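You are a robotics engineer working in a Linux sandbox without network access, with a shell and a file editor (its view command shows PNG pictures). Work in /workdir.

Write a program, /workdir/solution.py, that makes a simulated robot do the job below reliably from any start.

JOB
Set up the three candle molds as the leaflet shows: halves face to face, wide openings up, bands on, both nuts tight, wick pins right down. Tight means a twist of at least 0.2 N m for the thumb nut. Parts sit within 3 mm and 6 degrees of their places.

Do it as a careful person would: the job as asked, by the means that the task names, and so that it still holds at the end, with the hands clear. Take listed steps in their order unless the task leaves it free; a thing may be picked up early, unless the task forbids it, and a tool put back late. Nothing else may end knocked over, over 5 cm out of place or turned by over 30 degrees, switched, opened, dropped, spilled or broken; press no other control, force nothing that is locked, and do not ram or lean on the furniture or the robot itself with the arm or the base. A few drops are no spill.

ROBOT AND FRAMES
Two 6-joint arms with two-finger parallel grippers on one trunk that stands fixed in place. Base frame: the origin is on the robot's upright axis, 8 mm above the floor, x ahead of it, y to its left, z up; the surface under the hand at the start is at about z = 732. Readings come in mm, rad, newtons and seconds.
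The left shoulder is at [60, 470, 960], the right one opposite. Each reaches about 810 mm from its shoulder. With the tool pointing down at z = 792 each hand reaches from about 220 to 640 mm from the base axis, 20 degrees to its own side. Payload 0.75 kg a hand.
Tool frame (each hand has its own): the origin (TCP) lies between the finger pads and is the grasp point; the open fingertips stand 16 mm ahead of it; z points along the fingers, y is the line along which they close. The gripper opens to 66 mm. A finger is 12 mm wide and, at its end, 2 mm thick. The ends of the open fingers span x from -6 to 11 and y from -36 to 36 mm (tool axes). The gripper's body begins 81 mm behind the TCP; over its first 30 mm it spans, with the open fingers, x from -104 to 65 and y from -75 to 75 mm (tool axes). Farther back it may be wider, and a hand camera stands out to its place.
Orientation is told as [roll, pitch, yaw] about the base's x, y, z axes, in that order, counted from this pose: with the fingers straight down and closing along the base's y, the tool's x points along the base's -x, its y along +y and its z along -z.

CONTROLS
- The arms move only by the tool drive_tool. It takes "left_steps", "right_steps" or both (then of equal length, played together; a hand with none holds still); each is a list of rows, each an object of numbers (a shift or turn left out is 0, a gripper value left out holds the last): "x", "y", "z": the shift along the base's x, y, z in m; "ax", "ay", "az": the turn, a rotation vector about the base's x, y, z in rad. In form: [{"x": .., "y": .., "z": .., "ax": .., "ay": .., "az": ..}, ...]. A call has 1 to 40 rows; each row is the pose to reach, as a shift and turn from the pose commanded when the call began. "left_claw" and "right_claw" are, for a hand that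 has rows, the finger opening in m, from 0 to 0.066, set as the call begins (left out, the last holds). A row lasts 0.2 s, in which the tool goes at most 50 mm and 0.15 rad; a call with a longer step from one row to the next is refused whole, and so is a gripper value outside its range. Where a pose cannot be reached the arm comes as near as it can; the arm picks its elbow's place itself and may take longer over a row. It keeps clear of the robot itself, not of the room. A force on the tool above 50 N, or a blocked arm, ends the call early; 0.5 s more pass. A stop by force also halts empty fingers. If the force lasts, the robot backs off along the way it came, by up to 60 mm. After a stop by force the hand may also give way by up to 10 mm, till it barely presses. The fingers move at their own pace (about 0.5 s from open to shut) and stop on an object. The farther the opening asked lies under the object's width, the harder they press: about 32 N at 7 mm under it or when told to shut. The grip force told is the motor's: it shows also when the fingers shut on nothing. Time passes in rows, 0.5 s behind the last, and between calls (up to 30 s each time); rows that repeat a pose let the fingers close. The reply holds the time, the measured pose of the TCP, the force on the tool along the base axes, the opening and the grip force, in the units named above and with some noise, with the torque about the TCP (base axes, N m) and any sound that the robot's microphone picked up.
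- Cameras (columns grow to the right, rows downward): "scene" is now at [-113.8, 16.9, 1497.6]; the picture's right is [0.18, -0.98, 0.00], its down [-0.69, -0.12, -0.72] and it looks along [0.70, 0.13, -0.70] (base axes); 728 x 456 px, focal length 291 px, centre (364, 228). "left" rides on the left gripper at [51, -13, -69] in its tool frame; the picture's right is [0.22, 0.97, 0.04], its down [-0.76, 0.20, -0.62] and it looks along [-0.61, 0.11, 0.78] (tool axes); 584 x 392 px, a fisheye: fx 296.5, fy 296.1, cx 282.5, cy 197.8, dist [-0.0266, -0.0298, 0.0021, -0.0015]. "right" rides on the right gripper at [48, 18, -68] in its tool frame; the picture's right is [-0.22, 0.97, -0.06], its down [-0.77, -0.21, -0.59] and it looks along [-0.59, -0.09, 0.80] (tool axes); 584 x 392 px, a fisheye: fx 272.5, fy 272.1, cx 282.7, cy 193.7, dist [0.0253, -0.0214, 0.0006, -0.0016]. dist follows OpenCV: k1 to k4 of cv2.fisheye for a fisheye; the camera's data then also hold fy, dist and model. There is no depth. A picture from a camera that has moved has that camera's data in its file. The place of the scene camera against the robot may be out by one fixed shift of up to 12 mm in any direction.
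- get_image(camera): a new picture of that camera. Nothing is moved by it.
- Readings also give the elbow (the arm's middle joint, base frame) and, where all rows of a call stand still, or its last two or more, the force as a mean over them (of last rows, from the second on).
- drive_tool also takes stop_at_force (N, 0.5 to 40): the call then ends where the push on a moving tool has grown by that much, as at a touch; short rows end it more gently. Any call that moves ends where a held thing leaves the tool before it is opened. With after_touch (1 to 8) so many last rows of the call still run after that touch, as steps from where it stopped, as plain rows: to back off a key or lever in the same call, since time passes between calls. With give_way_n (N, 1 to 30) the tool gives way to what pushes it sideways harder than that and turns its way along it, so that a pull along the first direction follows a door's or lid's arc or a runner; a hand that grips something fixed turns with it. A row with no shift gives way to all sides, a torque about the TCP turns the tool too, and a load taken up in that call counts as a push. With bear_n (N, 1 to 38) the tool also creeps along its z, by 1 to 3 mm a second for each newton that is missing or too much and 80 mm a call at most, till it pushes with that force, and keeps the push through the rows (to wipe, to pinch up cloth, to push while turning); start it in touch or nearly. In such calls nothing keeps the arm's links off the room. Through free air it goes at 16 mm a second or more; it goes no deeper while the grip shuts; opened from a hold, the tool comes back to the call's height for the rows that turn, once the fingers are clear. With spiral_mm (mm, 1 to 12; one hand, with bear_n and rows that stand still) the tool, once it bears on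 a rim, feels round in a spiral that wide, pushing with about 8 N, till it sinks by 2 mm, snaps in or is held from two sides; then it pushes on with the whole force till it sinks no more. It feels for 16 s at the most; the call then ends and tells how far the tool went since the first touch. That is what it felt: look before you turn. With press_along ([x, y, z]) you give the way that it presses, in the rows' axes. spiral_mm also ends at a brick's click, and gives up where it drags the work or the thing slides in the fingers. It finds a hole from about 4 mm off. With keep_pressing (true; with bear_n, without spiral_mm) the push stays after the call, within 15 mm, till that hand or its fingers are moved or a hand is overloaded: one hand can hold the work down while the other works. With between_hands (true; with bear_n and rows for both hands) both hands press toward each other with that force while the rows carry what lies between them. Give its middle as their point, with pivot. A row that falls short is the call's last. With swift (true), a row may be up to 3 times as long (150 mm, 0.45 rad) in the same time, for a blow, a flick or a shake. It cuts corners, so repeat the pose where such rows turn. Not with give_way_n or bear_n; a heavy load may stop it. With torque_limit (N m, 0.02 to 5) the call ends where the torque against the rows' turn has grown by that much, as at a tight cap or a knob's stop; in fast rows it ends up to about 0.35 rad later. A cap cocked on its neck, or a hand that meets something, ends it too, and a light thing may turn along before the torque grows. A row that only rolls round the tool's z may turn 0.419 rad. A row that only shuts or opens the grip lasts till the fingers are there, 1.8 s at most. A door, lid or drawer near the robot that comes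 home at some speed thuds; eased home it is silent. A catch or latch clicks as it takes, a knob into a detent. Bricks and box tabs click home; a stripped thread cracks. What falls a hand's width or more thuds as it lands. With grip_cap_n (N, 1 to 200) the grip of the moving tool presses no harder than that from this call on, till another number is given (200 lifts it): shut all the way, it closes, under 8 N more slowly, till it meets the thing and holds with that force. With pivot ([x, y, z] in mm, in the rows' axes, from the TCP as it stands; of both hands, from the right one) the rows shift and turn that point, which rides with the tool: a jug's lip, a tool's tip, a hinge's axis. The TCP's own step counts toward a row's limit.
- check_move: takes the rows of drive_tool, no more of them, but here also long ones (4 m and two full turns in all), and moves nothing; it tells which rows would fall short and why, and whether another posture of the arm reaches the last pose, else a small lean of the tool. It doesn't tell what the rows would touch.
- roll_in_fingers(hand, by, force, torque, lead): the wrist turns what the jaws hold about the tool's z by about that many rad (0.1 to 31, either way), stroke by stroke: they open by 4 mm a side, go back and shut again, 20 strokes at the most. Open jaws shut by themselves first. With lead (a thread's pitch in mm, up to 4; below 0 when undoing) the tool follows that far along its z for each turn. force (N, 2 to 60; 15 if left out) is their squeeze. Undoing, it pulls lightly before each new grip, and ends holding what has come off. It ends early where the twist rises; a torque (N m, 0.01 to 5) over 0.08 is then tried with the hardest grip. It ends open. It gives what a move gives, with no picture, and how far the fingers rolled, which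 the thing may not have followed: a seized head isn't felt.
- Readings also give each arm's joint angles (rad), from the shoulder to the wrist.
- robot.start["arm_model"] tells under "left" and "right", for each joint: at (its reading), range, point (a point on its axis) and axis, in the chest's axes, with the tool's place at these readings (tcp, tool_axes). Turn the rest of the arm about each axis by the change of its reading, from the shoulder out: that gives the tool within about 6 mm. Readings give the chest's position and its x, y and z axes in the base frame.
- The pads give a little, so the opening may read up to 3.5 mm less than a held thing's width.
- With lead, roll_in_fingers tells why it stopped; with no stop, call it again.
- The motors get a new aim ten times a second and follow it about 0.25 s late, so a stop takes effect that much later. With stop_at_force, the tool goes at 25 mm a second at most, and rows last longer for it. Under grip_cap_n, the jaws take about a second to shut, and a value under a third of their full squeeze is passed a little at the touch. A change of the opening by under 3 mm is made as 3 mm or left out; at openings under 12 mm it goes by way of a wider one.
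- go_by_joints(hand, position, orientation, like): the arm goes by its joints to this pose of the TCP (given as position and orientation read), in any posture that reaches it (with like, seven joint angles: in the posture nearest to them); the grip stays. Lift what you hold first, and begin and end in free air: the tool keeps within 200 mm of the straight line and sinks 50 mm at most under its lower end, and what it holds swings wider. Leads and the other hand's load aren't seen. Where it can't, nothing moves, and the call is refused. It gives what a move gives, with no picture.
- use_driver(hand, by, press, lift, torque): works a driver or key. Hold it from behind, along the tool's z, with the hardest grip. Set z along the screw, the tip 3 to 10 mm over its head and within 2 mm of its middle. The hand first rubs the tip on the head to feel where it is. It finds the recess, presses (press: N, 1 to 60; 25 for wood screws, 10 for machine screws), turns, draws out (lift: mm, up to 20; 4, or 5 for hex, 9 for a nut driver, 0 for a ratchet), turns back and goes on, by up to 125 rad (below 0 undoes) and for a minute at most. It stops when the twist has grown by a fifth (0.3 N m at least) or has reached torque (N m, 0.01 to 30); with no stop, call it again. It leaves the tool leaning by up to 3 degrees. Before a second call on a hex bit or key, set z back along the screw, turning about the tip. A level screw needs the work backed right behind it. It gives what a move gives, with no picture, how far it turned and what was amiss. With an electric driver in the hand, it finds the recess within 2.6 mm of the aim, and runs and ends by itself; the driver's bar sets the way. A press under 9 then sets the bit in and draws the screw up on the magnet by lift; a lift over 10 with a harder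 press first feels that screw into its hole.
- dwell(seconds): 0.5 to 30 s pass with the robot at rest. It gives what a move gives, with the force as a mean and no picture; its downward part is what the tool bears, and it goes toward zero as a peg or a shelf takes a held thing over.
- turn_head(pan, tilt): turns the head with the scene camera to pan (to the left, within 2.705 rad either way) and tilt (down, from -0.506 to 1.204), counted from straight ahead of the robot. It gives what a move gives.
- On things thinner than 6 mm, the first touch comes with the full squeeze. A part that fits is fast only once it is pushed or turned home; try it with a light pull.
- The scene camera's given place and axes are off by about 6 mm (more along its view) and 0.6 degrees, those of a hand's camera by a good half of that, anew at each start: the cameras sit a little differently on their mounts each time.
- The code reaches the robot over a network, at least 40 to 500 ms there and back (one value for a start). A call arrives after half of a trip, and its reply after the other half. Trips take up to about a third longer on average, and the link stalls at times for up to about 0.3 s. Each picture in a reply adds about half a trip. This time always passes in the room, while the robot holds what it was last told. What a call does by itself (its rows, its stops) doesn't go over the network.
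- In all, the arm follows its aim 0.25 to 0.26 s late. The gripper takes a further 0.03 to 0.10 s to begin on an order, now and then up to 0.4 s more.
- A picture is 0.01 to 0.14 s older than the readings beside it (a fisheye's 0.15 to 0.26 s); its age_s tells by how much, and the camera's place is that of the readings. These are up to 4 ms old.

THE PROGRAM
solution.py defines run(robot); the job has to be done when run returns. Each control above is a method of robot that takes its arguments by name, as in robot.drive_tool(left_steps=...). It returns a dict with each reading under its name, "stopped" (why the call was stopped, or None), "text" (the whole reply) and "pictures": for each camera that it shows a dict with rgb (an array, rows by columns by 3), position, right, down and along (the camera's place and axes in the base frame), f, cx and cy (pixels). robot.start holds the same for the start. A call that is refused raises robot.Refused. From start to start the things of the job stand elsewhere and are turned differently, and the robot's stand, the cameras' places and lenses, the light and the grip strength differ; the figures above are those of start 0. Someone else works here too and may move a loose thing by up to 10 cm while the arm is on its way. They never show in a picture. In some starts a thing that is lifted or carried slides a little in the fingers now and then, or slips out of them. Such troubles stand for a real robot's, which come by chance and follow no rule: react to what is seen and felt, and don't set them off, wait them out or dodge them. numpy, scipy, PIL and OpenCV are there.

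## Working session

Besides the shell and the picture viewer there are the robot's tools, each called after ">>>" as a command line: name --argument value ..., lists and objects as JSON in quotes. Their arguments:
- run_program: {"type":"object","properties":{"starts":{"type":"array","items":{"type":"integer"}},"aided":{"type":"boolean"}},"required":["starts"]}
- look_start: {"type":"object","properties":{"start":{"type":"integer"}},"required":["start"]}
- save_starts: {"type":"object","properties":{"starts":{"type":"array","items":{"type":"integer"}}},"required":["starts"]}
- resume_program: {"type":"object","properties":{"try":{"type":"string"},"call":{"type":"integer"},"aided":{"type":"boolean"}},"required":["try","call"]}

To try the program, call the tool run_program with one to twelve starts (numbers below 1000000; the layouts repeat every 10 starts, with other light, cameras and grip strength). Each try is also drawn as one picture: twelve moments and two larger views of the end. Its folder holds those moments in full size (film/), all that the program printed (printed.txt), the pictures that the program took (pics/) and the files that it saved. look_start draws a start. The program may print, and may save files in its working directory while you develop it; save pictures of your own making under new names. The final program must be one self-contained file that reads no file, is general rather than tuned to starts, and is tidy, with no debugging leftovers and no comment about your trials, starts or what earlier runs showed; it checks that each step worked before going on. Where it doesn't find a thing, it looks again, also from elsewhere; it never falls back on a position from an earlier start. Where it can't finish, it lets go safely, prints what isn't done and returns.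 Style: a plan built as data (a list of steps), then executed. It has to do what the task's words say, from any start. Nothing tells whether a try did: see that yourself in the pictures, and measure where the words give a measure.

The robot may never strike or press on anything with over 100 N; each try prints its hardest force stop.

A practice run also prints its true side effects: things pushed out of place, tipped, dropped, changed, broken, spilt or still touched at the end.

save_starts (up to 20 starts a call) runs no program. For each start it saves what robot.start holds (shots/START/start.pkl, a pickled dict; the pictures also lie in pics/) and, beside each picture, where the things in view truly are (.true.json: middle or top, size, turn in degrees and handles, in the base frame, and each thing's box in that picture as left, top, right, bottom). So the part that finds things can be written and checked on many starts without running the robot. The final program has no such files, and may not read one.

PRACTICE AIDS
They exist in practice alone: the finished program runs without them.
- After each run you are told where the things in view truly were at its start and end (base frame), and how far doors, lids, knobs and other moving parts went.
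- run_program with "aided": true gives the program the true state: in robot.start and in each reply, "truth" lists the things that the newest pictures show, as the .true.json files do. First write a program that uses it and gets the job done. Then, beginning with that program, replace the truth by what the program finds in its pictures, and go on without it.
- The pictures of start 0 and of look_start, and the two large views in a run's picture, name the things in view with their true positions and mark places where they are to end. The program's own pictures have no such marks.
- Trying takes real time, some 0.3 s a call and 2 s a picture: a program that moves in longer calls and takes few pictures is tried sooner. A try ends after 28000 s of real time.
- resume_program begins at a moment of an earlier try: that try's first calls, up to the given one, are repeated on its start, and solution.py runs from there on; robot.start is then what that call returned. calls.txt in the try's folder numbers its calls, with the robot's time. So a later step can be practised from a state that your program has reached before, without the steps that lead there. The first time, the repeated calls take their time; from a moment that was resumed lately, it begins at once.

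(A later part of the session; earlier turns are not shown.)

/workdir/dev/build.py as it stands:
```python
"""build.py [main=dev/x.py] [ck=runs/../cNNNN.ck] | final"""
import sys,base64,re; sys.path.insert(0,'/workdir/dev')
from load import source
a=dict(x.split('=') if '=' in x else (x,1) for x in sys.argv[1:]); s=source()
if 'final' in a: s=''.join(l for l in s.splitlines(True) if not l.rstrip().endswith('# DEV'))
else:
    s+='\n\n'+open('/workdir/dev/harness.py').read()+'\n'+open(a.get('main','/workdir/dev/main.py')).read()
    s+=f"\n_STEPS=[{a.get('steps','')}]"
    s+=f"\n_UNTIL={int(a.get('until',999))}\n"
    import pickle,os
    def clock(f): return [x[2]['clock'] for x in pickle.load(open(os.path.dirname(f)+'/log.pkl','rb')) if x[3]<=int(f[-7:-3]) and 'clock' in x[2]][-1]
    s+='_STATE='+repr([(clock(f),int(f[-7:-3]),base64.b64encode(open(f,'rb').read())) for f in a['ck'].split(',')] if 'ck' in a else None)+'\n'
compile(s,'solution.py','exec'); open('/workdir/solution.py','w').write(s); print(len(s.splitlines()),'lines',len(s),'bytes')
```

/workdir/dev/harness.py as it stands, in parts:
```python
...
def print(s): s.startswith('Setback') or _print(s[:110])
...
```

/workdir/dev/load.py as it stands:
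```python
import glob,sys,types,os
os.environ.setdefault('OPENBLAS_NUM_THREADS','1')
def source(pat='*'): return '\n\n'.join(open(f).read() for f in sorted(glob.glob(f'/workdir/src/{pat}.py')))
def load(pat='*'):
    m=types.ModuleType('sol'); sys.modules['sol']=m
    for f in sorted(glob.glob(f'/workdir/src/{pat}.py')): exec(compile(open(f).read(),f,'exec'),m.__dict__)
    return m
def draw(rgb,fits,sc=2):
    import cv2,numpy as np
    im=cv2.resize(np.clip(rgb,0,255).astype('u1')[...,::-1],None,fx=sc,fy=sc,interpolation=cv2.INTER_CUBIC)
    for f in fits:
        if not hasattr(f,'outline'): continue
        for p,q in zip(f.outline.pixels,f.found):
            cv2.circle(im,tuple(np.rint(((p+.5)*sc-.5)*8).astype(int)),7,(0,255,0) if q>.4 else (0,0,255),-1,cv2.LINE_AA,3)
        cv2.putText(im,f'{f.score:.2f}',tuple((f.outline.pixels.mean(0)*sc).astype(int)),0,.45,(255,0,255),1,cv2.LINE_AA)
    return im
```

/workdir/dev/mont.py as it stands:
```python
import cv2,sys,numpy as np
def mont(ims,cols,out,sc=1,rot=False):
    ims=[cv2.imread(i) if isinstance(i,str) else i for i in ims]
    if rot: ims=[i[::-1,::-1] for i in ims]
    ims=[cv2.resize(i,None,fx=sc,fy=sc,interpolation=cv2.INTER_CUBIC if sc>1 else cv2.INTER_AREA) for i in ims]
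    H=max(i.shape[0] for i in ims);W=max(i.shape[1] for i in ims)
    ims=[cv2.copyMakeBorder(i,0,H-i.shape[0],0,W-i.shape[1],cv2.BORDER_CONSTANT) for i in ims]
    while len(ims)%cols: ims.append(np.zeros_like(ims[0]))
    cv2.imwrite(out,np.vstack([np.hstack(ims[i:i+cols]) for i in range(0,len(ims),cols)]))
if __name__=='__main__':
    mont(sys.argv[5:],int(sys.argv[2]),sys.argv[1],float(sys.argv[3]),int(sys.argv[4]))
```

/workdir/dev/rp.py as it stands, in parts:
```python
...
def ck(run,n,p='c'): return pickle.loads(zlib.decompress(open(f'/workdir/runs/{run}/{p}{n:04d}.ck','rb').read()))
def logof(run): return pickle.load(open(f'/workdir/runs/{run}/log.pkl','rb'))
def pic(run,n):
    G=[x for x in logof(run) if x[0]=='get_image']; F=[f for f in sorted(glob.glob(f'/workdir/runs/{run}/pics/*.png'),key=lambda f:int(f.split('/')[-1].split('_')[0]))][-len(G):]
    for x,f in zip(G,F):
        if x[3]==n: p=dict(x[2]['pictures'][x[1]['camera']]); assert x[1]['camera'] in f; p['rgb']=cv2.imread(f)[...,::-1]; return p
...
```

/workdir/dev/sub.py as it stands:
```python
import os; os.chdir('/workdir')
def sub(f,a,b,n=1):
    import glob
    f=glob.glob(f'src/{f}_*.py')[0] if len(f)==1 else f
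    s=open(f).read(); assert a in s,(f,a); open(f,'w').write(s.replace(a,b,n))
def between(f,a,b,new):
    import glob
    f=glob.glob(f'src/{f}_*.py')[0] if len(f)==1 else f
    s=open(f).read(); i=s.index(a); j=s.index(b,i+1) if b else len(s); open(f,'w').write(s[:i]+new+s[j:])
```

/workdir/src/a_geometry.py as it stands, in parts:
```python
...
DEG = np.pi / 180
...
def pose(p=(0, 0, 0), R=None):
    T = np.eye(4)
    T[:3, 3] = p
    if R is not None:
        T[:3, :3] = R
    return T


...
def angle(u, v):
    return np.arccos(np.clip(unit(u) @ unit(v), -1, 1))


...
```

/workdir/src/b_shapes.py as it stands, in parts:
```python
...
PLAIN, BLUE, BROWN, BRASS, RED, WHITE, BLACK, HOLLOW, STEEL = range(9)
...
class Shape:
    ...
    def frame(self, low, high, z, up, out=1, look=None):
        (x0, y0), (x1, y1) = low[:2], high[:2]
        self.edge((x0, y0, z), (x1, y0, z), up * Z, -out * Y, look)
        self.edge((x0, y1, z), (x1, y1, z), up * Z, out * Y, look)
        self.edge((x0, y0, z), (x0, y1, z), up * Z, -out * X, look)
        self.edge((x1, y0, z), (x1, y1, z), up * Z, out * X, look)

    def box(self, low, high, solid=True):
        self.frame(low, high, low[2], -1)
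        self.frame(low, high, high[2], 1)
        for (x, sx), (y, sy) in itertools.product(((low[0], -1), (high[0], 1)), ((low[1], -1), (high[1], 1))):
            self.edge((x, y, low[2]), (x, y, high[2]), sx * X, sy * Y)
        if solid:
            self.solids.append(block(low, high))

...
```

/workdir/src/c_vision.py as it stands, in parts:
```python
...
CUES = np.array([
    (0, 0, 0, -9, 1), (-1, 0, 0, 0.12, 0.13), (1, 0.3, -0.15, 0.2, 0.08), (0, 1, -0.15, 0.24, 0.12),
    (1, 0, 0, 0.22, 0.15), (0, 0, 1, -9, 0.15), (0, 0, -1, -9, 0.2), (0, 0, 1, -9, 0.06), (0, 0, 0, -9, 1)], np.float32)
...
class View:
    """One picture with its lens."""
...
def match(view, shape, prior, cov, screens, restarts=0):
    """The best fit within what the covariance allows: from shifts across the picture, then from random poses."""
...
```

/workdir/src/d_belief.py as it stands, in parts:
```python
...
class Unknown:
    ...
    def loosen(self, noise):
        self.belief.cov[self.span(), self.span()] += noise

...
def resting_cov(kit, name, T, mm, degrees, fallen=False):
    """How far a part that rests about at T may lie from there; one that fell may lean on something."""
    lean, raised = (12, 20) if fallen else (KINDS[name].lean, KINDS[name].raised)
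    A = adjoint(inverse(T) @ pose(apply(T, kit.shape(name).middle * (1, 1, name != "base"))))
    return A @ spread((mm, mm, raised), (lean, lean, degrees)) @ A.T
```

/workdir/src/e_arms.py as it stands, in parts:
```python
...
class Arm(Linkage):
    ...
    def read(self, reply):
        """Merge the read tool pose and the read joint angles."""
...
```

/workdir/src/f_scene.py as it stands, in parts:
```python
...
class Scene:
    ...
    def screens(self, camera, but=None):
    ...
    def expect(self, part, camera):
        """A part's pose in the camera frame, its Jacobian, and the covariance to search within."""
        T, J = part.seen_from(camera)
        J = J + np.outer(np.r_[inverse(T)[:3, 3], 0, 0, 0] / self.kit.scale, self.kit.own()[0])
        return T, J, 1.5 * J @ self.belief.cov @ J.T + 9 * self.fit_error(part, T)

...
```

```bash
cd /workdir; grep -h "SETBACK\| scale " runs/049_*/trace.txt | cut -c1-400; sed -n '/===== 8/,$p' runs/049_start106/trace.txt | grep "band" | cut -c1-150 | head -50
```

```text
26 92s scale 102.26 table 739.19 plate3[457  29] bridge3[ 365 -126] base3[551  -6] half3[281  95] half3[416 228] pin2[ 600 -411] pin2[ 599 -349] nut3[ 479 -303] band3[ 525 -271] band3[ 498 -446] band1[ 528 -356] half1[719 198] half2[710 277] pin2[ 600 -285] half3[428 418] half2[262 207] nut1[ 287 -242] nut1[588 589]
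83 238s SETBACK the half has slipped out
92 270s scale 102.15 table 739.41 plate3[457  29] bridge3[ 376 -440] base3[550  -6] half3[361 304] half3[416 227] pin3[ 602 -410] pin3[ 597 -349] nut3[ 479 -305] band3[ 525 -270] band3[ 498 -444] band3[ 527 -356] half1[719 198] half2[711 277] pin3[ 597 -288] half3[429 418] nut3[ 286 -243] half1[226 240]
26 99s scale 100.67 table 748.92 plate3[447 102] bridge3[345  25] base3[576 117] half3[420 290] nut3[515 333] nut3[ 447 -174] band3[582 389] band3[565 491] half3[456 449] half3[680 161] half3[761 311] pin3[642 361] pin3[634 422] pin3[628 481] half3[419 540] half1[ 514 -281] band1[ 510 -386]
265 706s SETBACK something is in the fingers' way
375 1016s SETBACK something is in the fingers' way
389 1078s SETBACK the band isn't where it was
33 114s scale 103.40 table 741.63 plate3[482  86] bridge2[363 -47] base3[632  91] half3[396 377] half2[406 312] half3[678 383] half2[410 201] nut3[ 551 -212] nut3[ 461 -247] band3[ 611 -253] band3[ 574 -160] half3[764 422] pin3[ 673 -233] pin3[ 673 -171] band3[ 562 -341] half3[607 579] pin3[ 675 -297]
417 1008s SETBACK the band doesn't go in
317 852s ===== 8 slide the left band on cpu 127
319 859s   look right *band:0.89/1
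319 859s   turns band 0.88 by 0 lead 0.17 up 1.00
319 859s pick band [511.3 -387.0 754.3] right rating 0.65 lean 12.00 width 46.09 camera below
321 866s   look right *band:0.93/1
326 873s   look right *band:0.88/0
329 885s   look right *band:0.95/0
331 894s   look left base:0.92/0 *band:0.77/2
343 917s   look right base:0.95/2 *band:0.77/1
343 917s   sits band [-0.3 1.1 -0.1 -0.3 1.3 -1.3] [-0.4 1.6 0.3]
343 917s ===== 9 slide the middle band on cpu 136
345 926s   look left *band:0.79/1 pin:0.55/0
345 926s   turns band 0.79 by 0 lead 0.08 up 1.00
345 926s pick band [563.9 488.3 764.1] left rating 0.71 lean 12.00 width 49.91 camera above
348 941s   look left *band:0.72/7 pin:0.58/10 pin:0.15/4
353 948s   look left *band:0.91/0 pin:0.43/0 pin:0.38/0
356 961s   look left base:0.99/1 *band:0.90/0
365 974s   look left base:0.99/0 *band:0.87/0
365 974s   sits band [1.2 -0.1 0.4 1.2 0.0 0.1] [-0.6 0.4 0.1]
365 974s ===== 10 slide the right band on cpu 144
367 983s   look left *band:0.75/21 pin:0.60/19
367 983s   turns band 0.73 by 0 lead 0.10 up 0.99
369 994s pick band [582.6 387.7 759.8] left rating 0.48 lean 18.11 width 49.91 camera above
371 1009s   look left *band:0.67/4 pin:0.55/10 pin:0.13/0
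382 1040s   look right *base:0.95/1 band:0.48/1
382 1040s ===== 10 slide the right band on cpu 160
384 1048s   look left *band:0.77/7
384 1048s   turns band 0.77 by 0 lead 0.13 up 0.99
387 1065s pick band [583.9 388.4 757.0] left rating 0.49 lean 6.47 width 3.02 camera above
389 1078s   look left *band:0.56/12
389 1078s SETBACK the band isn't where it was
397 1107s ===== 10 slide the right band on cpu 174
399 1113s   look left pin:0.10/0 *band:0.63/0
399 1113s   turns band 0.66 by 0 lead 0.12 up 0.98
402 1127s pick band [586.1 389.7 753.6] left rating 0.22 lean 30.21 width 3.02 camera above
404 1143s   look left *band:0.63/19
406 1145s   look left *band:0.64/3
413 1154s   look left *band:0.86/5
413 1154s put down band [456.0 600.0 748.7]
416 1164s   look left *band:0.95/0
423 1179s   look left *band:0.88/0
423 1179s   turns band 0.88 by 0 lead 0.16 up 1.00
423 1179s pick band [455.5 600.7 754.0] left rating 0.60 lean 12.00 width 46.08 camera below
425 1189s   look left base:0.86/0 half:0.58/8 nut:0.43/0 *band:0.97/1
431 1197s   look left *band:0.93/0
433 1204s   look left base:0.97/0 *band:0.94/0
450 1226s   look left base:0.94/1 *band:0.96/14
450 1226s   sits band [2.8 0.6 0.8 2.5 0.4 -4.8] [-1.1 7.6 -0.3]
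453 1240s   look right base:0.92/1 *band:0.75/3 half:0.45/2
453 1240s   sits band [0.1 0.8 -1.1 -0.2 1.7 -5.6] [1.5 6.2 1.1]
```

```bash
cd /workdir && R=runs/049_start106; python3 - <<'E'
import cv2,numpy as np
R='/workdir/runs/049_start106'
ims=[cv2.imread(f'{R}/o{n:04d}.jpg')[0:420,380:900] for n in (321,348,367,371,389,399,404,450)]
cv2.imwrite('/workdir/v/a.jpg',np.vstack([np.hstack(ims[:4]),np.hstack(ims[4:])]))
E
sed -n '1,/^class Fit/p' src/c_vision.py; grep -n -A8 "^def band_shape" src/b_shapes.py
```

```text
# --------------------------------------------------------------------------
# Pictures, and fitting a shape's outline to them
# --------------------------------------------------------------------------

# Per look: how much redness, yellowness and log brightness speak for it,
# the least such level inside the part, and the step across an edge that counts in full.
CUES = np.array([
    (0, 0, 0, -9, 1), (-1, 0, 0, 0.12, 0.13), (1, 0.3, -0.15, 0.2, 0.08), (0, 1, -0.15, 0.24, 0.12),
    (1, 0, 0, 0.22, 0.15), (0, 0, 1, -9, 0.15), (0, 0, -1, -9, 0.2), (0, 0, 1, -9, 0.06), (0, 0, 0, -9, 1)], np.float32)
DIRECTIONS, WIDEST_SHIFT = 16, 100
KEEP_SCORE, NEW_SCORE, CLEAR_SCORE, CLEAR_LEAD = 0.55, 0.68, 0.8, 0.05


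class View:
    """One picture with its lens."""

    def __init__(self, picture):
        self.rgb = cv2.GaussianBlur(np.asarray(picture["rgb"], np.float32), (0, 0), 0.6)
        self.focal = np.array([picture["f"], picture.get("fy", picture["f"])])
        self.centre = np.array([picture["cx"], picture["cy"]]) - 0.5
        self.lens = np.array(picture["dist"]) if picture.get("model") == "fisheye" else None
        u, _, v = np.linalg.svd(np.array([picture[k] for k in ("right", "down", "along")]).T)
        self.given = pose(picture["position"], u @ v)
        self.size = np.array(self.rgb.shape[1::-1])
        r, g, b = cv2.split(cv2.GaussianBlur(self.rgb, (0, 0), 0.6))
        self.tones = cv2.merge([(r - g) / (r + g + 12), (g - b) / (g + b + 12), np.log((r + g + b + 30) / 400)])
        soft = cv2.GaussianBlur(self.tones, (0, 0), 0.9)
        self.slopes = [cv2.Sobel(soft, -1, dx, 1 - dx, scale=0.5) for dx in (1, 0)]
        self.responses = {}

    def project(self, points):
        """Pixels of points given in the camera frame."""
        flat, depth = points[..., :2], points[..., 2:]
        if self.lens is None:
            return flat / np.maximum(depth, 1e-3) * self.focal + self.centre
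        radius = np.sqrt((flat * flat).sum(-1, keepdims=True)) + 1e-9
        theta = np.arctan2(radius, depth)
        t, k = np.minimum(theta, 1.2) ** 2, self.lens
        bent = theta * (1 + t * (k[0] + t * (k[1] + t * (k[2] + t * k[3]))))
        return flat * (bent / radius) * self.focal + self.centre

    def shows(self, points, margin=4):
        pixels = self.project(points)
        inside = ((pixels > margin) & (pixels < self.size - 1 - margin)).all(-1)
        return inside & (points[..., 2] > (0.52 + margin / 350) * norm(points, axis=-1))

    @staticmethod
    def sample(image, pixels):
        return cv2.remap(image, np.asarray(pixels, np.float32), None, cv2.INTER_LINEAR,
                         borderMode=cv2.BORDER_REPLICATE)

    def response(self, look, direction):
        """A padded map of how much each pixel looks like an edge of that look facing that way."""
        if (look, direction) not in self.responses:
            nx, ny, _ = map(float, rot(direction * 2 * np.pi / DIRECTIONS * Z)[:, 0])
            steps = -nx * self.slopes[0] - ny * self.slopes[1]
            mix, (level, full) = CUES[look, :3], CUES[look, 3:]
            if mix.any():
                inside = np.roll(self.tones @ mix, (round(2.5 * ny), round(2.5 * nx)), (0, 1))
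                strength = np.maximum(steps @ mix, 0) / full * ramp(inside, level - 0.1, level + 0.02)
            else:
                strength = np.maximum.reduce(cv2.split(np.abs(steps))) / 0.15
            self.responses[look, direction] = np.pad((255 * strength / (strength + 0.6)).astype("u1"), 2 * WIDEST_SHIFT)
        return self.responses[look, direction]


def hidden(points, solids, margin=0.0, short=0.0):
    """Which points lie behind one of the solids (all in the camera frame)."""
    result = np.zeros(len(points), bool)
    ends = 1 - short / norm(points, axis=1)
    for solid in solids:
        rate = solid.planes[:, :3] @ points.T + 1e-9
        cross = (margin - solid.planes[:, 3:]) / rate
        enter = np.where(rate < 0, cross, 0).max(0)
        leave = np.where(rate > 0, cross, 9).min(0)
        result |= np.maximum(enter, 0) < np.minimum(leave, ends)
    return result


def in_the_way(solids, points):
    """Those of the solids that may hide one of the points (all in the camera frame)."""
    rays = unit(points)
    return [solid for solid in solids
            if solid.centre @ solid.centre - max(0, (rays @ solid.centre).max()) ** 2 < (solid.radius + 15) ** 2]


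class Outline:
    """The edge points of a shape that show in a view when it lies at T in the camera frame."""

    def __init__(self, view, shape, T, screens=()):
        sight = unit(inverse(T)[:3, 3] - shape.points)
        side = unit(np.cross(shape.along, sight))
        curved = shape.radius != 0
        local = shape.points + side * shape.radius[:, None]
        first, second = (sight * shape.first).sum(1), (sight * shape.second).sum(1)
        points = apply(T, local)
        keep = np.flatnonzero(curved | (np.maximum(first, second) > 0.03))
        keep = keep[~hidden(points[keep], [solid.placed(T) for solid in shape.solids], -0.3)]
        facing = len(keep)
        keep = keep[view.shows(points[keep])]
        keep = keep[~hidden(points[keep], screens, 0.6, 3.0)]
        self.count, self.share = len(keep), len(keep) / max(facing, 1)
        self.local, points, looks = local[keep], points[keep], shape.looks[keep]
        self.border = (curved | (np.minimum(first, second) < 0.03))[keep] | (looks == HOLLOW)
        self.looks = np.where(self.border, looks, PLAIN)
        self.pixels = view.project(points)
        slide = np.stack([view.project(points + 0.01 * axis) - self.pixels for axis in T[:3, :3].T], -1) / 0.01
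        along = np.einsum("nij,nj->ni", slide, shape.along[keep])
        outward = np.where(curved[:, None], side * shape.radius[:, None],
                           np.where(((first > second) | (shape.looks == HOLLOW))[:, None], shape.second, shape.first))
        self.normals = unit(along[:, ::-1] * (1, -1))
        across = np.einsum("ni,nij->nj", self.normals, slide)
        flip = np.where((across * outward[keep]).sum(1) < 0, -1.0, 1.0)[:, None]
        self.normals, across = self.normals * flip, across * flip
        self.jacobian = np.c_[across, np.cross(self.local, across)]
        self.flow = np.concatenate([slide, np.cross(self.local[:, None], slide)], -1)
        self.length = np.minimum(norm(along, axis=1) * shape.length[keep], 10)
        self.weight = self.length * np.where(self.border & (looks != STEEL), 1, 0.35)

    def scores(self, view, span):
        """How well the outline lies on edges when shifted by up to span pixels down and right."""
        directions = np.rint(heading(self.normals.T) * DIRECTIONS / (2 * np.pi)).astype(int) % DIRECTIONS
        corners = np.rint(self.pixels).astype(int) + 2 * WIDEST_SHIFT - span
        total = np.zeros((2 * span + 1, 2 * span + 1), np.uint16)
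        picks = np.searchsorted(np.cumsum(self.weight), (np.arange(80) + 0.5) / 80 * self.weight.sum())
        for (col, row), look, direction in zip(corners[picks].tolist(), self.looks[picks], directions[picks]):
            total += view.response(look, direction)[row:row + len(total), col:col + len(total)]
        return total / (255.0 * len(picks))

    def edges(self, view, reach):
        """The likeliest edges across each point: their offsets (pixels) and their quality."""
        offsets = np.arange(-reach - 3, reach + 4)
        line = self.pixels[:, None] + offsets[:, None] * self.normals[:, None]
        beside = (self.normals[:, ::-1] * (1, -1) * np.minimum(self.length / 3, 2)[:, None])[:, None]
        rgb = sum(view.sample(view.rgb, line + k * beside) for k in (-1, 0, 1)) / 3
        slope = norm(rgb[:, 3:-1] - rgb[:, 1:-3], axis=2)
        before, here, after = slope[:, :-2], slope[:, 1:-1], slope[:, 2:]
        mix, level, full = np.split(CUES[self.looks], (3, 4), axis=1)
        tone = np.einsum("nkc,nc->nk", view.sample(view.tones, line), mix)
        inner, outer = tone[:, 1:-5], tone[:, 5:-1]
        cue = ramp(inner, level - 0.1, level + 0.02) * (0.1 + 0.9 * ramp(inner - outer, 0, full))
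        quality = ramp(here, 2.5, 12) * np.where(mix.any(1)[:, None], cue, 1) * ((here >= before) & (here > after))
        best = np.argsort(-quality * (1 + here / (here + 40)), axis=1)[:, :4]
        exact = offsets[3:-3] + 0.5 * (after - before) / np.maximum(2 * here - before - after, 1e-6)
        return np.take_along_axis(np.clip(exact, -99, 99), best, 1), np.take_along_axis(quality, best, 1)


class Fit:
130:def band_shape():
131-    shape = Shape(BROWN, 4)
132-    shape.box((-24.8, -22.9, 0), (24.8, 22.9, 14), solid=False)
133-    shape.frame((-21.8, -19.9), (21.8, 19.9), 14, 1, -1)
134-    shape.frame((-21.8, -19.9), (21.8, 19.9), 0, -1, -1, PLAIN)
135-    for side in (-1, 1):
136-        shape.solids += [block((-24.8, side * 19.9, 0), (24.8, side * 22.9, 14)),
137-                         block((side * 21.8, -22.9, 0), (side * 24.8, 22.9, 14))]
138-    return shape
```

View /workdir/v/a.jpg

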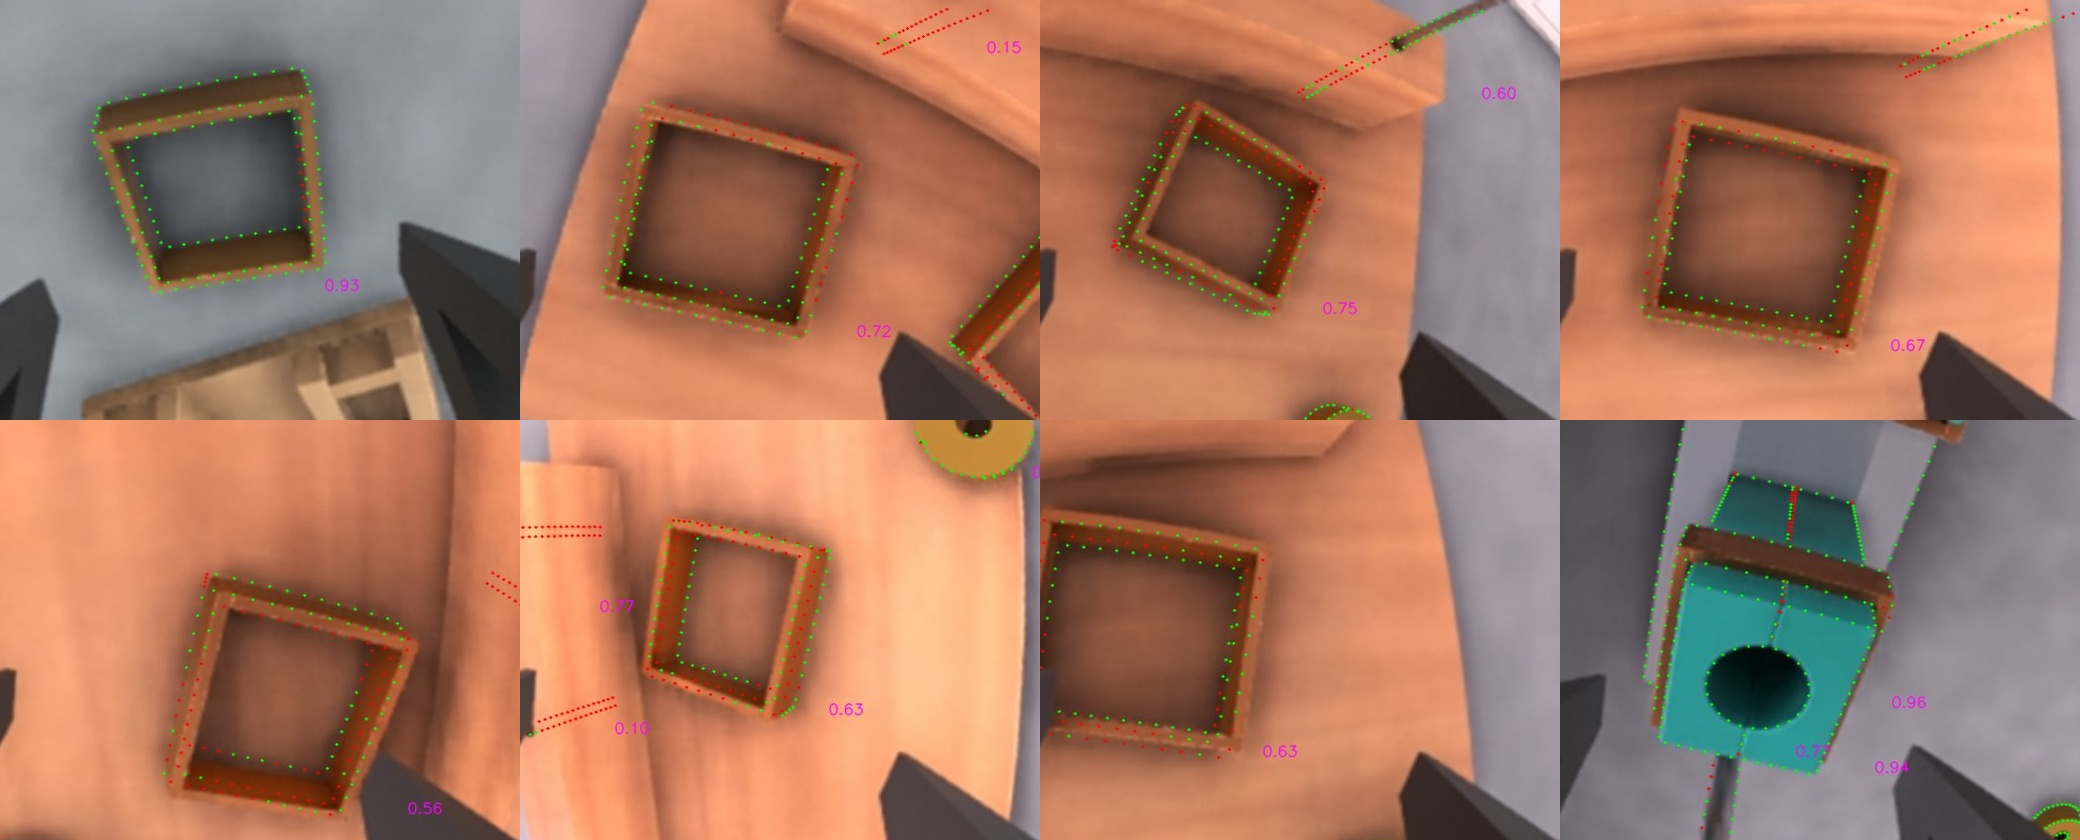

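```bash
cd /workdir && cat > dev/t_cue.py <<'E'
from rp import *
import re,os,time
from multiprocessing import Pool
m.note=lambda *a:0
OPT=[(1,.3,-.15,.2,.08),(1,.3,-.05,.17,.08),(1,.7,-.05,.24,.08),(1,.7,0,.22,.08),(1,1,-.05,.28,.1),(1,.7,-.1,.26,.08)]
def job(a):
    run,n=a
    try: j=ck(run,n,'l'); p=pic(run,n)
    except Exception as e: return None
    part=j.focus; side=[x for x in logof(run) if x[3]==n][0][1]['camera']; cam=j.arms[side=='right'].camera
    kind='loose' if part.parent is None else 'held' if part.parent in j.arms else 'seat'
    if kind=='loose': part.loosen(resting_cov(j.kit,'band',part.pose(),4,10))
    T,_,cov=j.expect(part,cam); sc=j.screens(cam,part); out=[]
    for o in OPT:
        CUES[BROWN]=o; m.chance=np.random.default_rng(0)
        f=match(View(p),part.shape,T,cov,sc,40); W=cam.pose()@f.T
        out.append((f.score,angle(W[:3,2],Z)/DEG,W[2,3]-j.kit.table,f.surprise))
    return run,n,kind,np.array(out)
if __name__=='__main__':
    A=[]
    for d in sorted(glob.glob('/workdir/runs/037*')+glob.glob('/workdir/runs/04[169]*')):
        A+=[(os.path.basename(d),int(g)) for g in re.findall(r'^(\d+) \d+s   look .*\*band',open(d+'/trace.txt').read(),re.M)]
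    print(len(A),flush=True)
    with Pool(2) as P: R=[r for r in P.map(job,A,8) if r]
    pickle.dump(R,open('/tmp/cue.pkl','wb'))
    for k in ('loose','held','seat'):
        S=np.array([r[3] for r in R if r[2]==k]); print(k,len(S))
        print(' score mean',S[...,0].mean(0)*100,'p5',np.percentile(S[...,0],5,axis=0),'surprise',S[...,3].mean(0))
        if k!='held': print(' tilt mean',S[...,1].mean(0),'>3',(S[...,1]>3).sum(0))
E
cd dev && time timeout 570 python3 t_cue.py
```

```text
564
loose 226
 score mean [85.8  88.61 88.18 89.05 86.8  87.07] p5 [0.72 0.75 0.76 0.77 0.73 0.75] surprise [0.42 0.36 0.44 0.42 0.38 0.42]
 tilt mean [2.76 2.67 2.6  2.69 2.68 2.7 ] >3 [42 37 36 35 38 38]
held 238
 score mean [91.4  91.51 90.55 90.37 90.04 90.67] p5 [0.8  0.8  0.8  0.8  0.79 0.8 ] surprise [0.2  0.2  0.21 0.21 0.21 0.21]
seat 100
 score mean [87.7  85.24 83.03 80.64 82.44 84.59] p5 [0.69 0.64 0.59 0.54 0.58 0.6 ] surprise [2.1  2.86 3.45 3.83 3.47 3.22]
 tilt mean [1.99 2.41 2.85 3.02 2.99 2.67] >3 [13 21 30 30 32 24]
real	3m59.100s
user	7m1.880s
sys	0m47.694s
```

```bash
cd /workdir && grep -n "BROWN" src/*.py | cut -c1-170; sed -n '/^class Shape/,/    def cylinder\|    def scaled/p' src/b_shapes.py
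```

```text
src/b_shapes.py:10:PLAIN, BLUE, BROWN, BRASS, RED, WHITE, BLACK, HOLLOW, STEEL = range(9)
src/b_shapes.py:131:    shape = Shape(BROWN, 4)
src/c_vision.py:231:    coloured = ndimage.maximum_filter(view.tones @ mix > level, 21 if shape.look == BROWN else 5)
src/f_scene.py:191:        if shape.look == BROWN:
class Shape:
    """A part's outline, as points along its edges, and the solids that it is made of.

    Each point has the edge's direction, the normals of the two faces that meet there,
    a signed radius where it stands for the side of a cylinder, its length of edge and its look.
    """

    def __init__(self, look, step):
        self.look, self.step = look, step
        self.rows, self.solids = [], []

    def edge(self, p, q, first, second, look=None, radius=0.0):
        p, q = np.array(p, float), np.array(q, float)
        count = max(2, round(norm(q - p) / self.step))
        for t in (np.arange(count) + 0.5) / count:
            self.rows.append(np.r_[p + t * (q - p), unit(q - p), first, second, radius,
                                   norm(q - p) / count, self.look if look is None else look])

    def frame(self, low, high, z, up, out=1, look=None):
        (x0, y0), (x1, y1) = low[:2], high[:2]
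        self.edge((x0, y0, z), (x1, y0, z), up * Z, -out * Y, look)
        self.edge((x0, y1, z), (x1, y1, z), up * Z, out * Y, look)
        self.edge((x0, y0, z), (x0, y1, z), up * Z, -out * X, look)
        self.edge((x1, y0, z), (x1, y1, z), up * Z, out * X, look)

    def box(self, low, high, solid=True):
        self.frame(low, high, low[2], -1)
        self.frame(low, high, high[2], 1)
        for (x, sx), (y, sy) in itertools.product(((low[0], -1), (high[0], 1)), ((low[1], -1), (high[1], 1))):
            self.edge((x, y, low[2]), (x, y, high[2]), sx * X, sy * Y)
        if solid:
            self.solids.append(block(low, high))

    def rim(self, centre, radius, up, out=1, look=None, arc=2 * np.pi):
        count = max(10, round(arc * radius / self.step))
        for a in (np.arange(count) + 0.5) / count * arc:
            radial = np.array([np.cos(a), np.sin(a), 0])
            self.rows.append(np.r_[centre + radius * radial, np.cross(Z, radial), up * Z, out * radial, 0,
                                   arc * radius / count, self.look if look is None else look])

    def rod(self, x, z0, z1, radius, look=None):
        for side in (-1, 1):
            self.edge((x, 0, z0), (x, 0, z1), 0 * Z, 0 * Z, look, side * radius)
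        self.solids.append(Solid([(x + radius * np.cos(a), radius * np.sin(a), z)
                                  for a in np.arange(10) * np.pi / 5 for z in (z0, z1)]))

    def erase(self, where):
        self.rows = [row for row in self.rows if not where(*row[:3])]

    def resting(self, R, point):
        """The pose in which the finished shape, so turned, rests with its middle over a point."""
        return pose(point - R @ self.middle * (1, 1, 0) - (self.corners @ R[2]).min() * Z, R)

    def scaled(self, scale=1.0):
```

```bash
cd /workdir && python3 - <<'E'
import sys; sys.path.insert(0,'dev')
from sub import sub
sub('b',"PLAIN, BLUE, BROWN, BRASS, RED, WHITE, BLACK, HOLLOW, STEEL = range(9)","PLAIN, BLUE, BROWN, BRASS, RED, WHITE, BLACK, HOLLOW, STEEL, LIT_BROWN = range(10)")
sub('b',"""    def box(self, low, high, solid=True):
        self.frame(low, high, low[2], -1)
        self.frame(low, high, high[2], 1)
""","""    def box(self, low, high, solid=True, top=None):
        self.frame(low, high, low[2], -1)
        self.frame(low, high, high[2], 1, look=top)
""")
sub('b',"(24.8, 22.9, 14), solid=False)","(24.8, 22.9, 14), solid=False, top=LIT_BROWN)")
sub('c',"""(0, 0, 1, -9, 0.06), (0, 0, 0, -9, 1)], np.float32)""","""(0, 0, 1, -9, 0.06), (0, 0, 0, -9, 1),
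    (1, 0.7, 0, 0.22, 0.08)], np.float32)""")
s=open('dev/t_cue.py').read()
import re
s=re.sub(r"OPT=.*","OPT=[(1,.3,-.15,.2,.08),(1,.7,0,.2,.08),(1,.7,.08,.16,.08),(1,.4,0,.15,.08),(1,.4,.08,.12,.08),(1,.5,.16,.1,.08)]",s).replace("CUES[BROWN]","CUES[LIT_BROWN]")
open('dev/t_cue.py','w').write(s)
E
cd dev && time timeout 570 python3 t_cue.py; python3 - <<'E'
import pickle,numpy as np
np.set_printoptions(precision=2,suppress=True,linewidth=200)
R=pickle.load(open('/tmp/cue.pkl','rb'))
for r in sorted([r for r in R if r[2]=='loose'],key=lambda r:r[3][0,0])[:14]: print(r[0],r[1],r[3][:,0],r[3][:,1].round(0),r[3][:,2].round(0))
E
```

```text
564
loose 226
 score mean [85.8  87.02 86.96 86.97 86.99 86.43] p5 [0.72 0.74 0.73 0.74 0.74 0.72] surprise [0.42 0.37 0.39 0.36 0.38 0.42]
 tilt mean [2.76 2.7  2.74 2.75 2.68 2.65] >3 [42 39 39 40 39 40]
held 238
 score mean [91.4  91.98 91.98 92.   91.89 90.63] p5 [0.8  0.81 0.82 0.81 0.81 0.78] surprise [0.2  0.2  0.21 0.2  0.21 0.21]
seat 100
 score mean [87.7  85.63 85.38 86.94 85.41 84.73] p5 [0.69 0.62 0.57 0.63 0.59 0.57] surprise [2.1  1.73 1.88 2.35 1.95 2.16]
 tilt mean [1.99 1.75 1.8  2.09 1.87 2.  ] >3 [13 11 11 15 11 15]
037_start80 372 [0.06 0.08 0.08 0.07 0.1  0.1 ] [ 7. 12. 13. 10. 10.  9.] [-0.  6. -3. -2. 14. 13.]
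046_start99 396 [0.23 0.27 0.25 0.24 0.24 0.26] [17. 15. 15. 15. 15. 20.] [23.  1.  2.  1.  2. -5.]
046_start99 405 [0.34 0.32 0.32 0.31 0.31 0.32] [9. 5. 5. 6. 6. 6.] [44. 14. 13. 18. 18. 18.]
041_start89 320 [0.63 0.6  0.61 0.6  0.63 0.61] [ 2. 12. 17. 12.  8. 12.] [-0. 21. 18. 21. 12. 21.]
037_start71 256 [0.65 0.65 0.65 0.65 0.65 0.65] [5. 5. 5. 5. 5. 5.] [19. 19. 19. 19. 19. 19.]
049_start106 399 [0.65 0.63 0.64 0.62 0.63 0.63] [ 1. 12. 12. 12. 12. 12.] [8. 6. 6. 6. 6. 6.]
049_start106 406 [0.68 0.83 0.86 0.78 0.83 0.84] [1. 1. 2. 1. 1. 1.] [7. 8. 7. 8. 8. 7.]
049_start106 389 [0.69 0.76 0.67 0.75 0.75 0.66] [0. 0. 1. 0. 0. 1.] [ 8.  8. 15.  8.  8. 15.]
049_start106 371 [0.7  0.82 0.84 0.76 0.79 0.8 ] [1. 2. 2. 2. 2. 4.] [-2.  8.  8.  8.  8. -1.]
049_start106 404 [0.71 0.75 0.9  0.84 0.88 0.89] [9. 1. 1. 1. 1. 1.] [-3. -1.  8.  8.  8.  8.]
041_start85 310 [0.72 0.72 0.72 0.7  0.68 0.65] [7. 2. 2. 2. 2. 2.] [-2.  7.  7.  7.  7.  7.]
037_start73 291 [0.72 0.72 0.71 0.72 0.7  0.7 ] [22. 22. 22. 22. 22. 11.] [-1. -1. -1. -1. -1. -8.]
049_start102 409 [0.73 0.72 0.74 0.77 0.79 0.73] [2. 0. 0. 0. 0. 0.] [-1.  9.  9.  9.  9.  9.]
049_start106 367 [0.73 0.78 0.78 0.73 0.77 0.73] [8. 0. 0. 9. 0. 0.] [ 3.  8.  8.  3.  8. 17.]
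real	3m52.166s
user	6m55.800s
sys	0m40.881s
```

```bash
cd /workdir; ls; grep -n "LIT_BROWN" -r src; grep -n "CUES" -A22 src/c_vision.py | head -60
```

```text
dev
old
pics
runs
shots
solution.py
src
start0
v
src/b_shapes.py:10:PLAIN, BLUE, BROWN, BRASS, RED, WHITE, BLACK, HOLLOW, STEEL, LIT_BROWN = range(10)
src/b_shapes.py:132:    shape.box((-24.8, -22.9, 0), (24.8, 22.9, 14), solid=False, top=LIT_BROWN)
7:CUES = np.array([
8-    (0, 0, 0, -9, 1), (-1, 0, 0, 0.12, 0.13), (1, 0.3, -0.15, 0.2, 0.08), (0, 1, -0.15, 0.24, 0.12),
9-    (1, 0, 0, 0.22, 0.15), (0, 0, 1, -9, 0.15), (0, 0, -1, -9, 0.2), (0, 0, 1, -9, 0.06), (0, 0, 0, -9, 1),
10-    (1, 0.7, 0, 0.22, 0.08)], np.float32)
11-DIRECTIONS, WIDEST_SHIFT = 16, 100
12-KEEP_SCORE, NEW_SCORE, CLEAR_SCORE, CLEAR_LEAD = 0.55, 0.68, 0.8, 0.05
13-
14-
15-class View:
16-    """One picture with its lens."""
17-
18-    def __init__(self, picture):
19-        self.rgb = cv2.GaussianBlur(np.asarray(picture["rgb"], np.float32), (0, 0), 0.6)
20-        self.focal = np.array([picture["f"], picture.get("fy", picture["f"])])
21-        self.centre = np.array([picture["cx"], picture["cy"]]) - 0.5
22-        self.lens = np.array(picture["dist"]) if picture.get("model") == "fisheye" else None
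23-        u, _, v = np.linalg.svd(np.array([picture[k] for k in ("right", "down", "along")]).T)
24-        self.given = pose(picture["position"], u @ v)
25-        self.size = np.array(self.rgb.shape[1::-1])
26-        r, g, b = cv2.split(cv2.GaussianBlur(self.rgb, (0, 0), 0.6))
27-        self.tones = cv2.merge([(r - g) / (r + g + 12), (g - b) / (g + b + 12), np.log((r + g + b + 30) / 400)])
28-        soft = cv2.GaussianBlur(self.tones, (0, 0), 0.9)
29-        self.slopes = [cv2.Sobel(soft, -1, dx, 1 - dx, scale=0.5) for dx in (1, 0)]
--
58:            mix, (level, full) = CUES[look, :3], CUES[look, 3:]
59-            if mix.any():
60-                inside = np.roll(self.tones @ mix, (round(2.5 * ny), round(2.5 * nx)), (0, 1))
61-                strength = np.maximum(steps @ mix, 0) / full * ramp(inside, level - 0.1, level + 0.02)
62-            else:
63-                strength = np.maximum.reduce(cv2.split(np.abs(steps))) / 0.15
64-            self.responses[look, direction] = np.pad((255 * strength / (strength + 0.6)).astype("u1"), 2 * WIDEST_SHIFT)
65-        return self.responses[look, direction]
66-
67-
68-def hidden(points, solids, margin=0.0, short=0.0):
69-    """Which points lie behind one of the solids (all in the camera frame)."""
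70-    result = np.zeros(len(points), bool)
71-    ends = 1 - short / norm(points, axis=1)
72-    for solid in solids:
73-        rate = solid.planes[:, :3] @ points.T + 1e-9
74-        cross = (margin - solid.planes[:, 3:]) / rate
75-        enter = np.where(rate < 0, cross, 0).max(0)
76-        leave = np.where(rate > 0, cross, 9).min(0)
77-        result |= np.maximum(enter, 0) < np.minimum(leave, ends)
78-    return result
79-
80-
--
139:        mix, level, full = np.split(CUES[self.looks], (3, 4), axis=1)
140-        tone = np.einsum("nkc,nc->nk", view.sample(view.tones, line), mix)
141-        inner, outer = tone[:, 1:-5], tone[:, 5:-1]
142-        cue = ramp(inner, level - 0.1, level + 0.02) * (0.1 + 0.9 * ramp(inner - outer, 0, full))
143-        quality = ramp(here, 2.5, 12) * np.where(mix.any(1)[:, None], cue, 1) * ((here >= before) & (here > after))
144-        best = np.argsort(-quality * (1 + here / (here + 40)), axis=1)[:, :4]
145-        exact = offsets[3:-3] + 0.5 * (after - before) / np.maximum(2 * here - before - after, 1e-6)
146-        return np.take_along_axis(np.clip(exact, -99, 99), best, 1), np.take_along_axis(quality, best, 1)
147-
148-
149-class Fit:
150-    """A shape's pose in the camera frame, refined from a guess by pulling its outline onto edges.
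```

```bash
cd /workdir; sed -i 's/(1, 0.7, 0, 0.22, 0.08)\]/(1, 0.5, 0.02, 0.17, 0.08)]/' src/c_vision.py; sed -n 1,13p src/c_vision.py; python3 dev/build.py final; awk 'length>120' solution.py; grep -n "DEV\|note(" solution.py; wc -l solution.py; python3 -c "import ast;ast.parse(open('solution.py').read())"; python3 -m pyflakes solution.py 2>&1 | head; grep -n "open(\|pickle\|imwrite\|truth" solution.py
```

```text
# --------------------------------------------------------------------------
# Pictures, and fitting a shape's outline to them
# --------------------------------------------------------------------------

# Per look: how much redness, yellowness and log brightness speak for it,
# the least such level inside the part, and the step across an edge that counts in full.
CUES = np.array([
    (0, 0, 0, -9, 1), (-1, 0, 0, 0.12, 0.13), (1, 0.3, -0.15, 0.2, 0.08), (0, 1, -0.15, 0.24, 0.12),
    (1, 0, 0, 0.22, 0.15), (0, 0, 1, -9, 0.15), (0, 0, -1, -9, 0.2), (0, 0, 1, -9, 0.06), (0, 0, 0, -9, 1),
    (1, 0.5, 0.02, 0.17, 0.08)], np.float32)
DIRECTIONS, WIDEST_SHIFT = 16, 100
KEEP_SCORE, NEW_SCORE, CLEAR_SCORE, CLEAR_LEAD = 0.55, 0.68, 0.8, 0.05

2739 lines 135684 bytes
2739 solution.py
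python3.13: No module named pyflakes
```

```bash
cd /workdir; cp -r src old/src_050; cp solution.py old/final_050.py; md5sum solution.py
```

```text
953b03b6c6f844182ce766244c999240  solution.py
```

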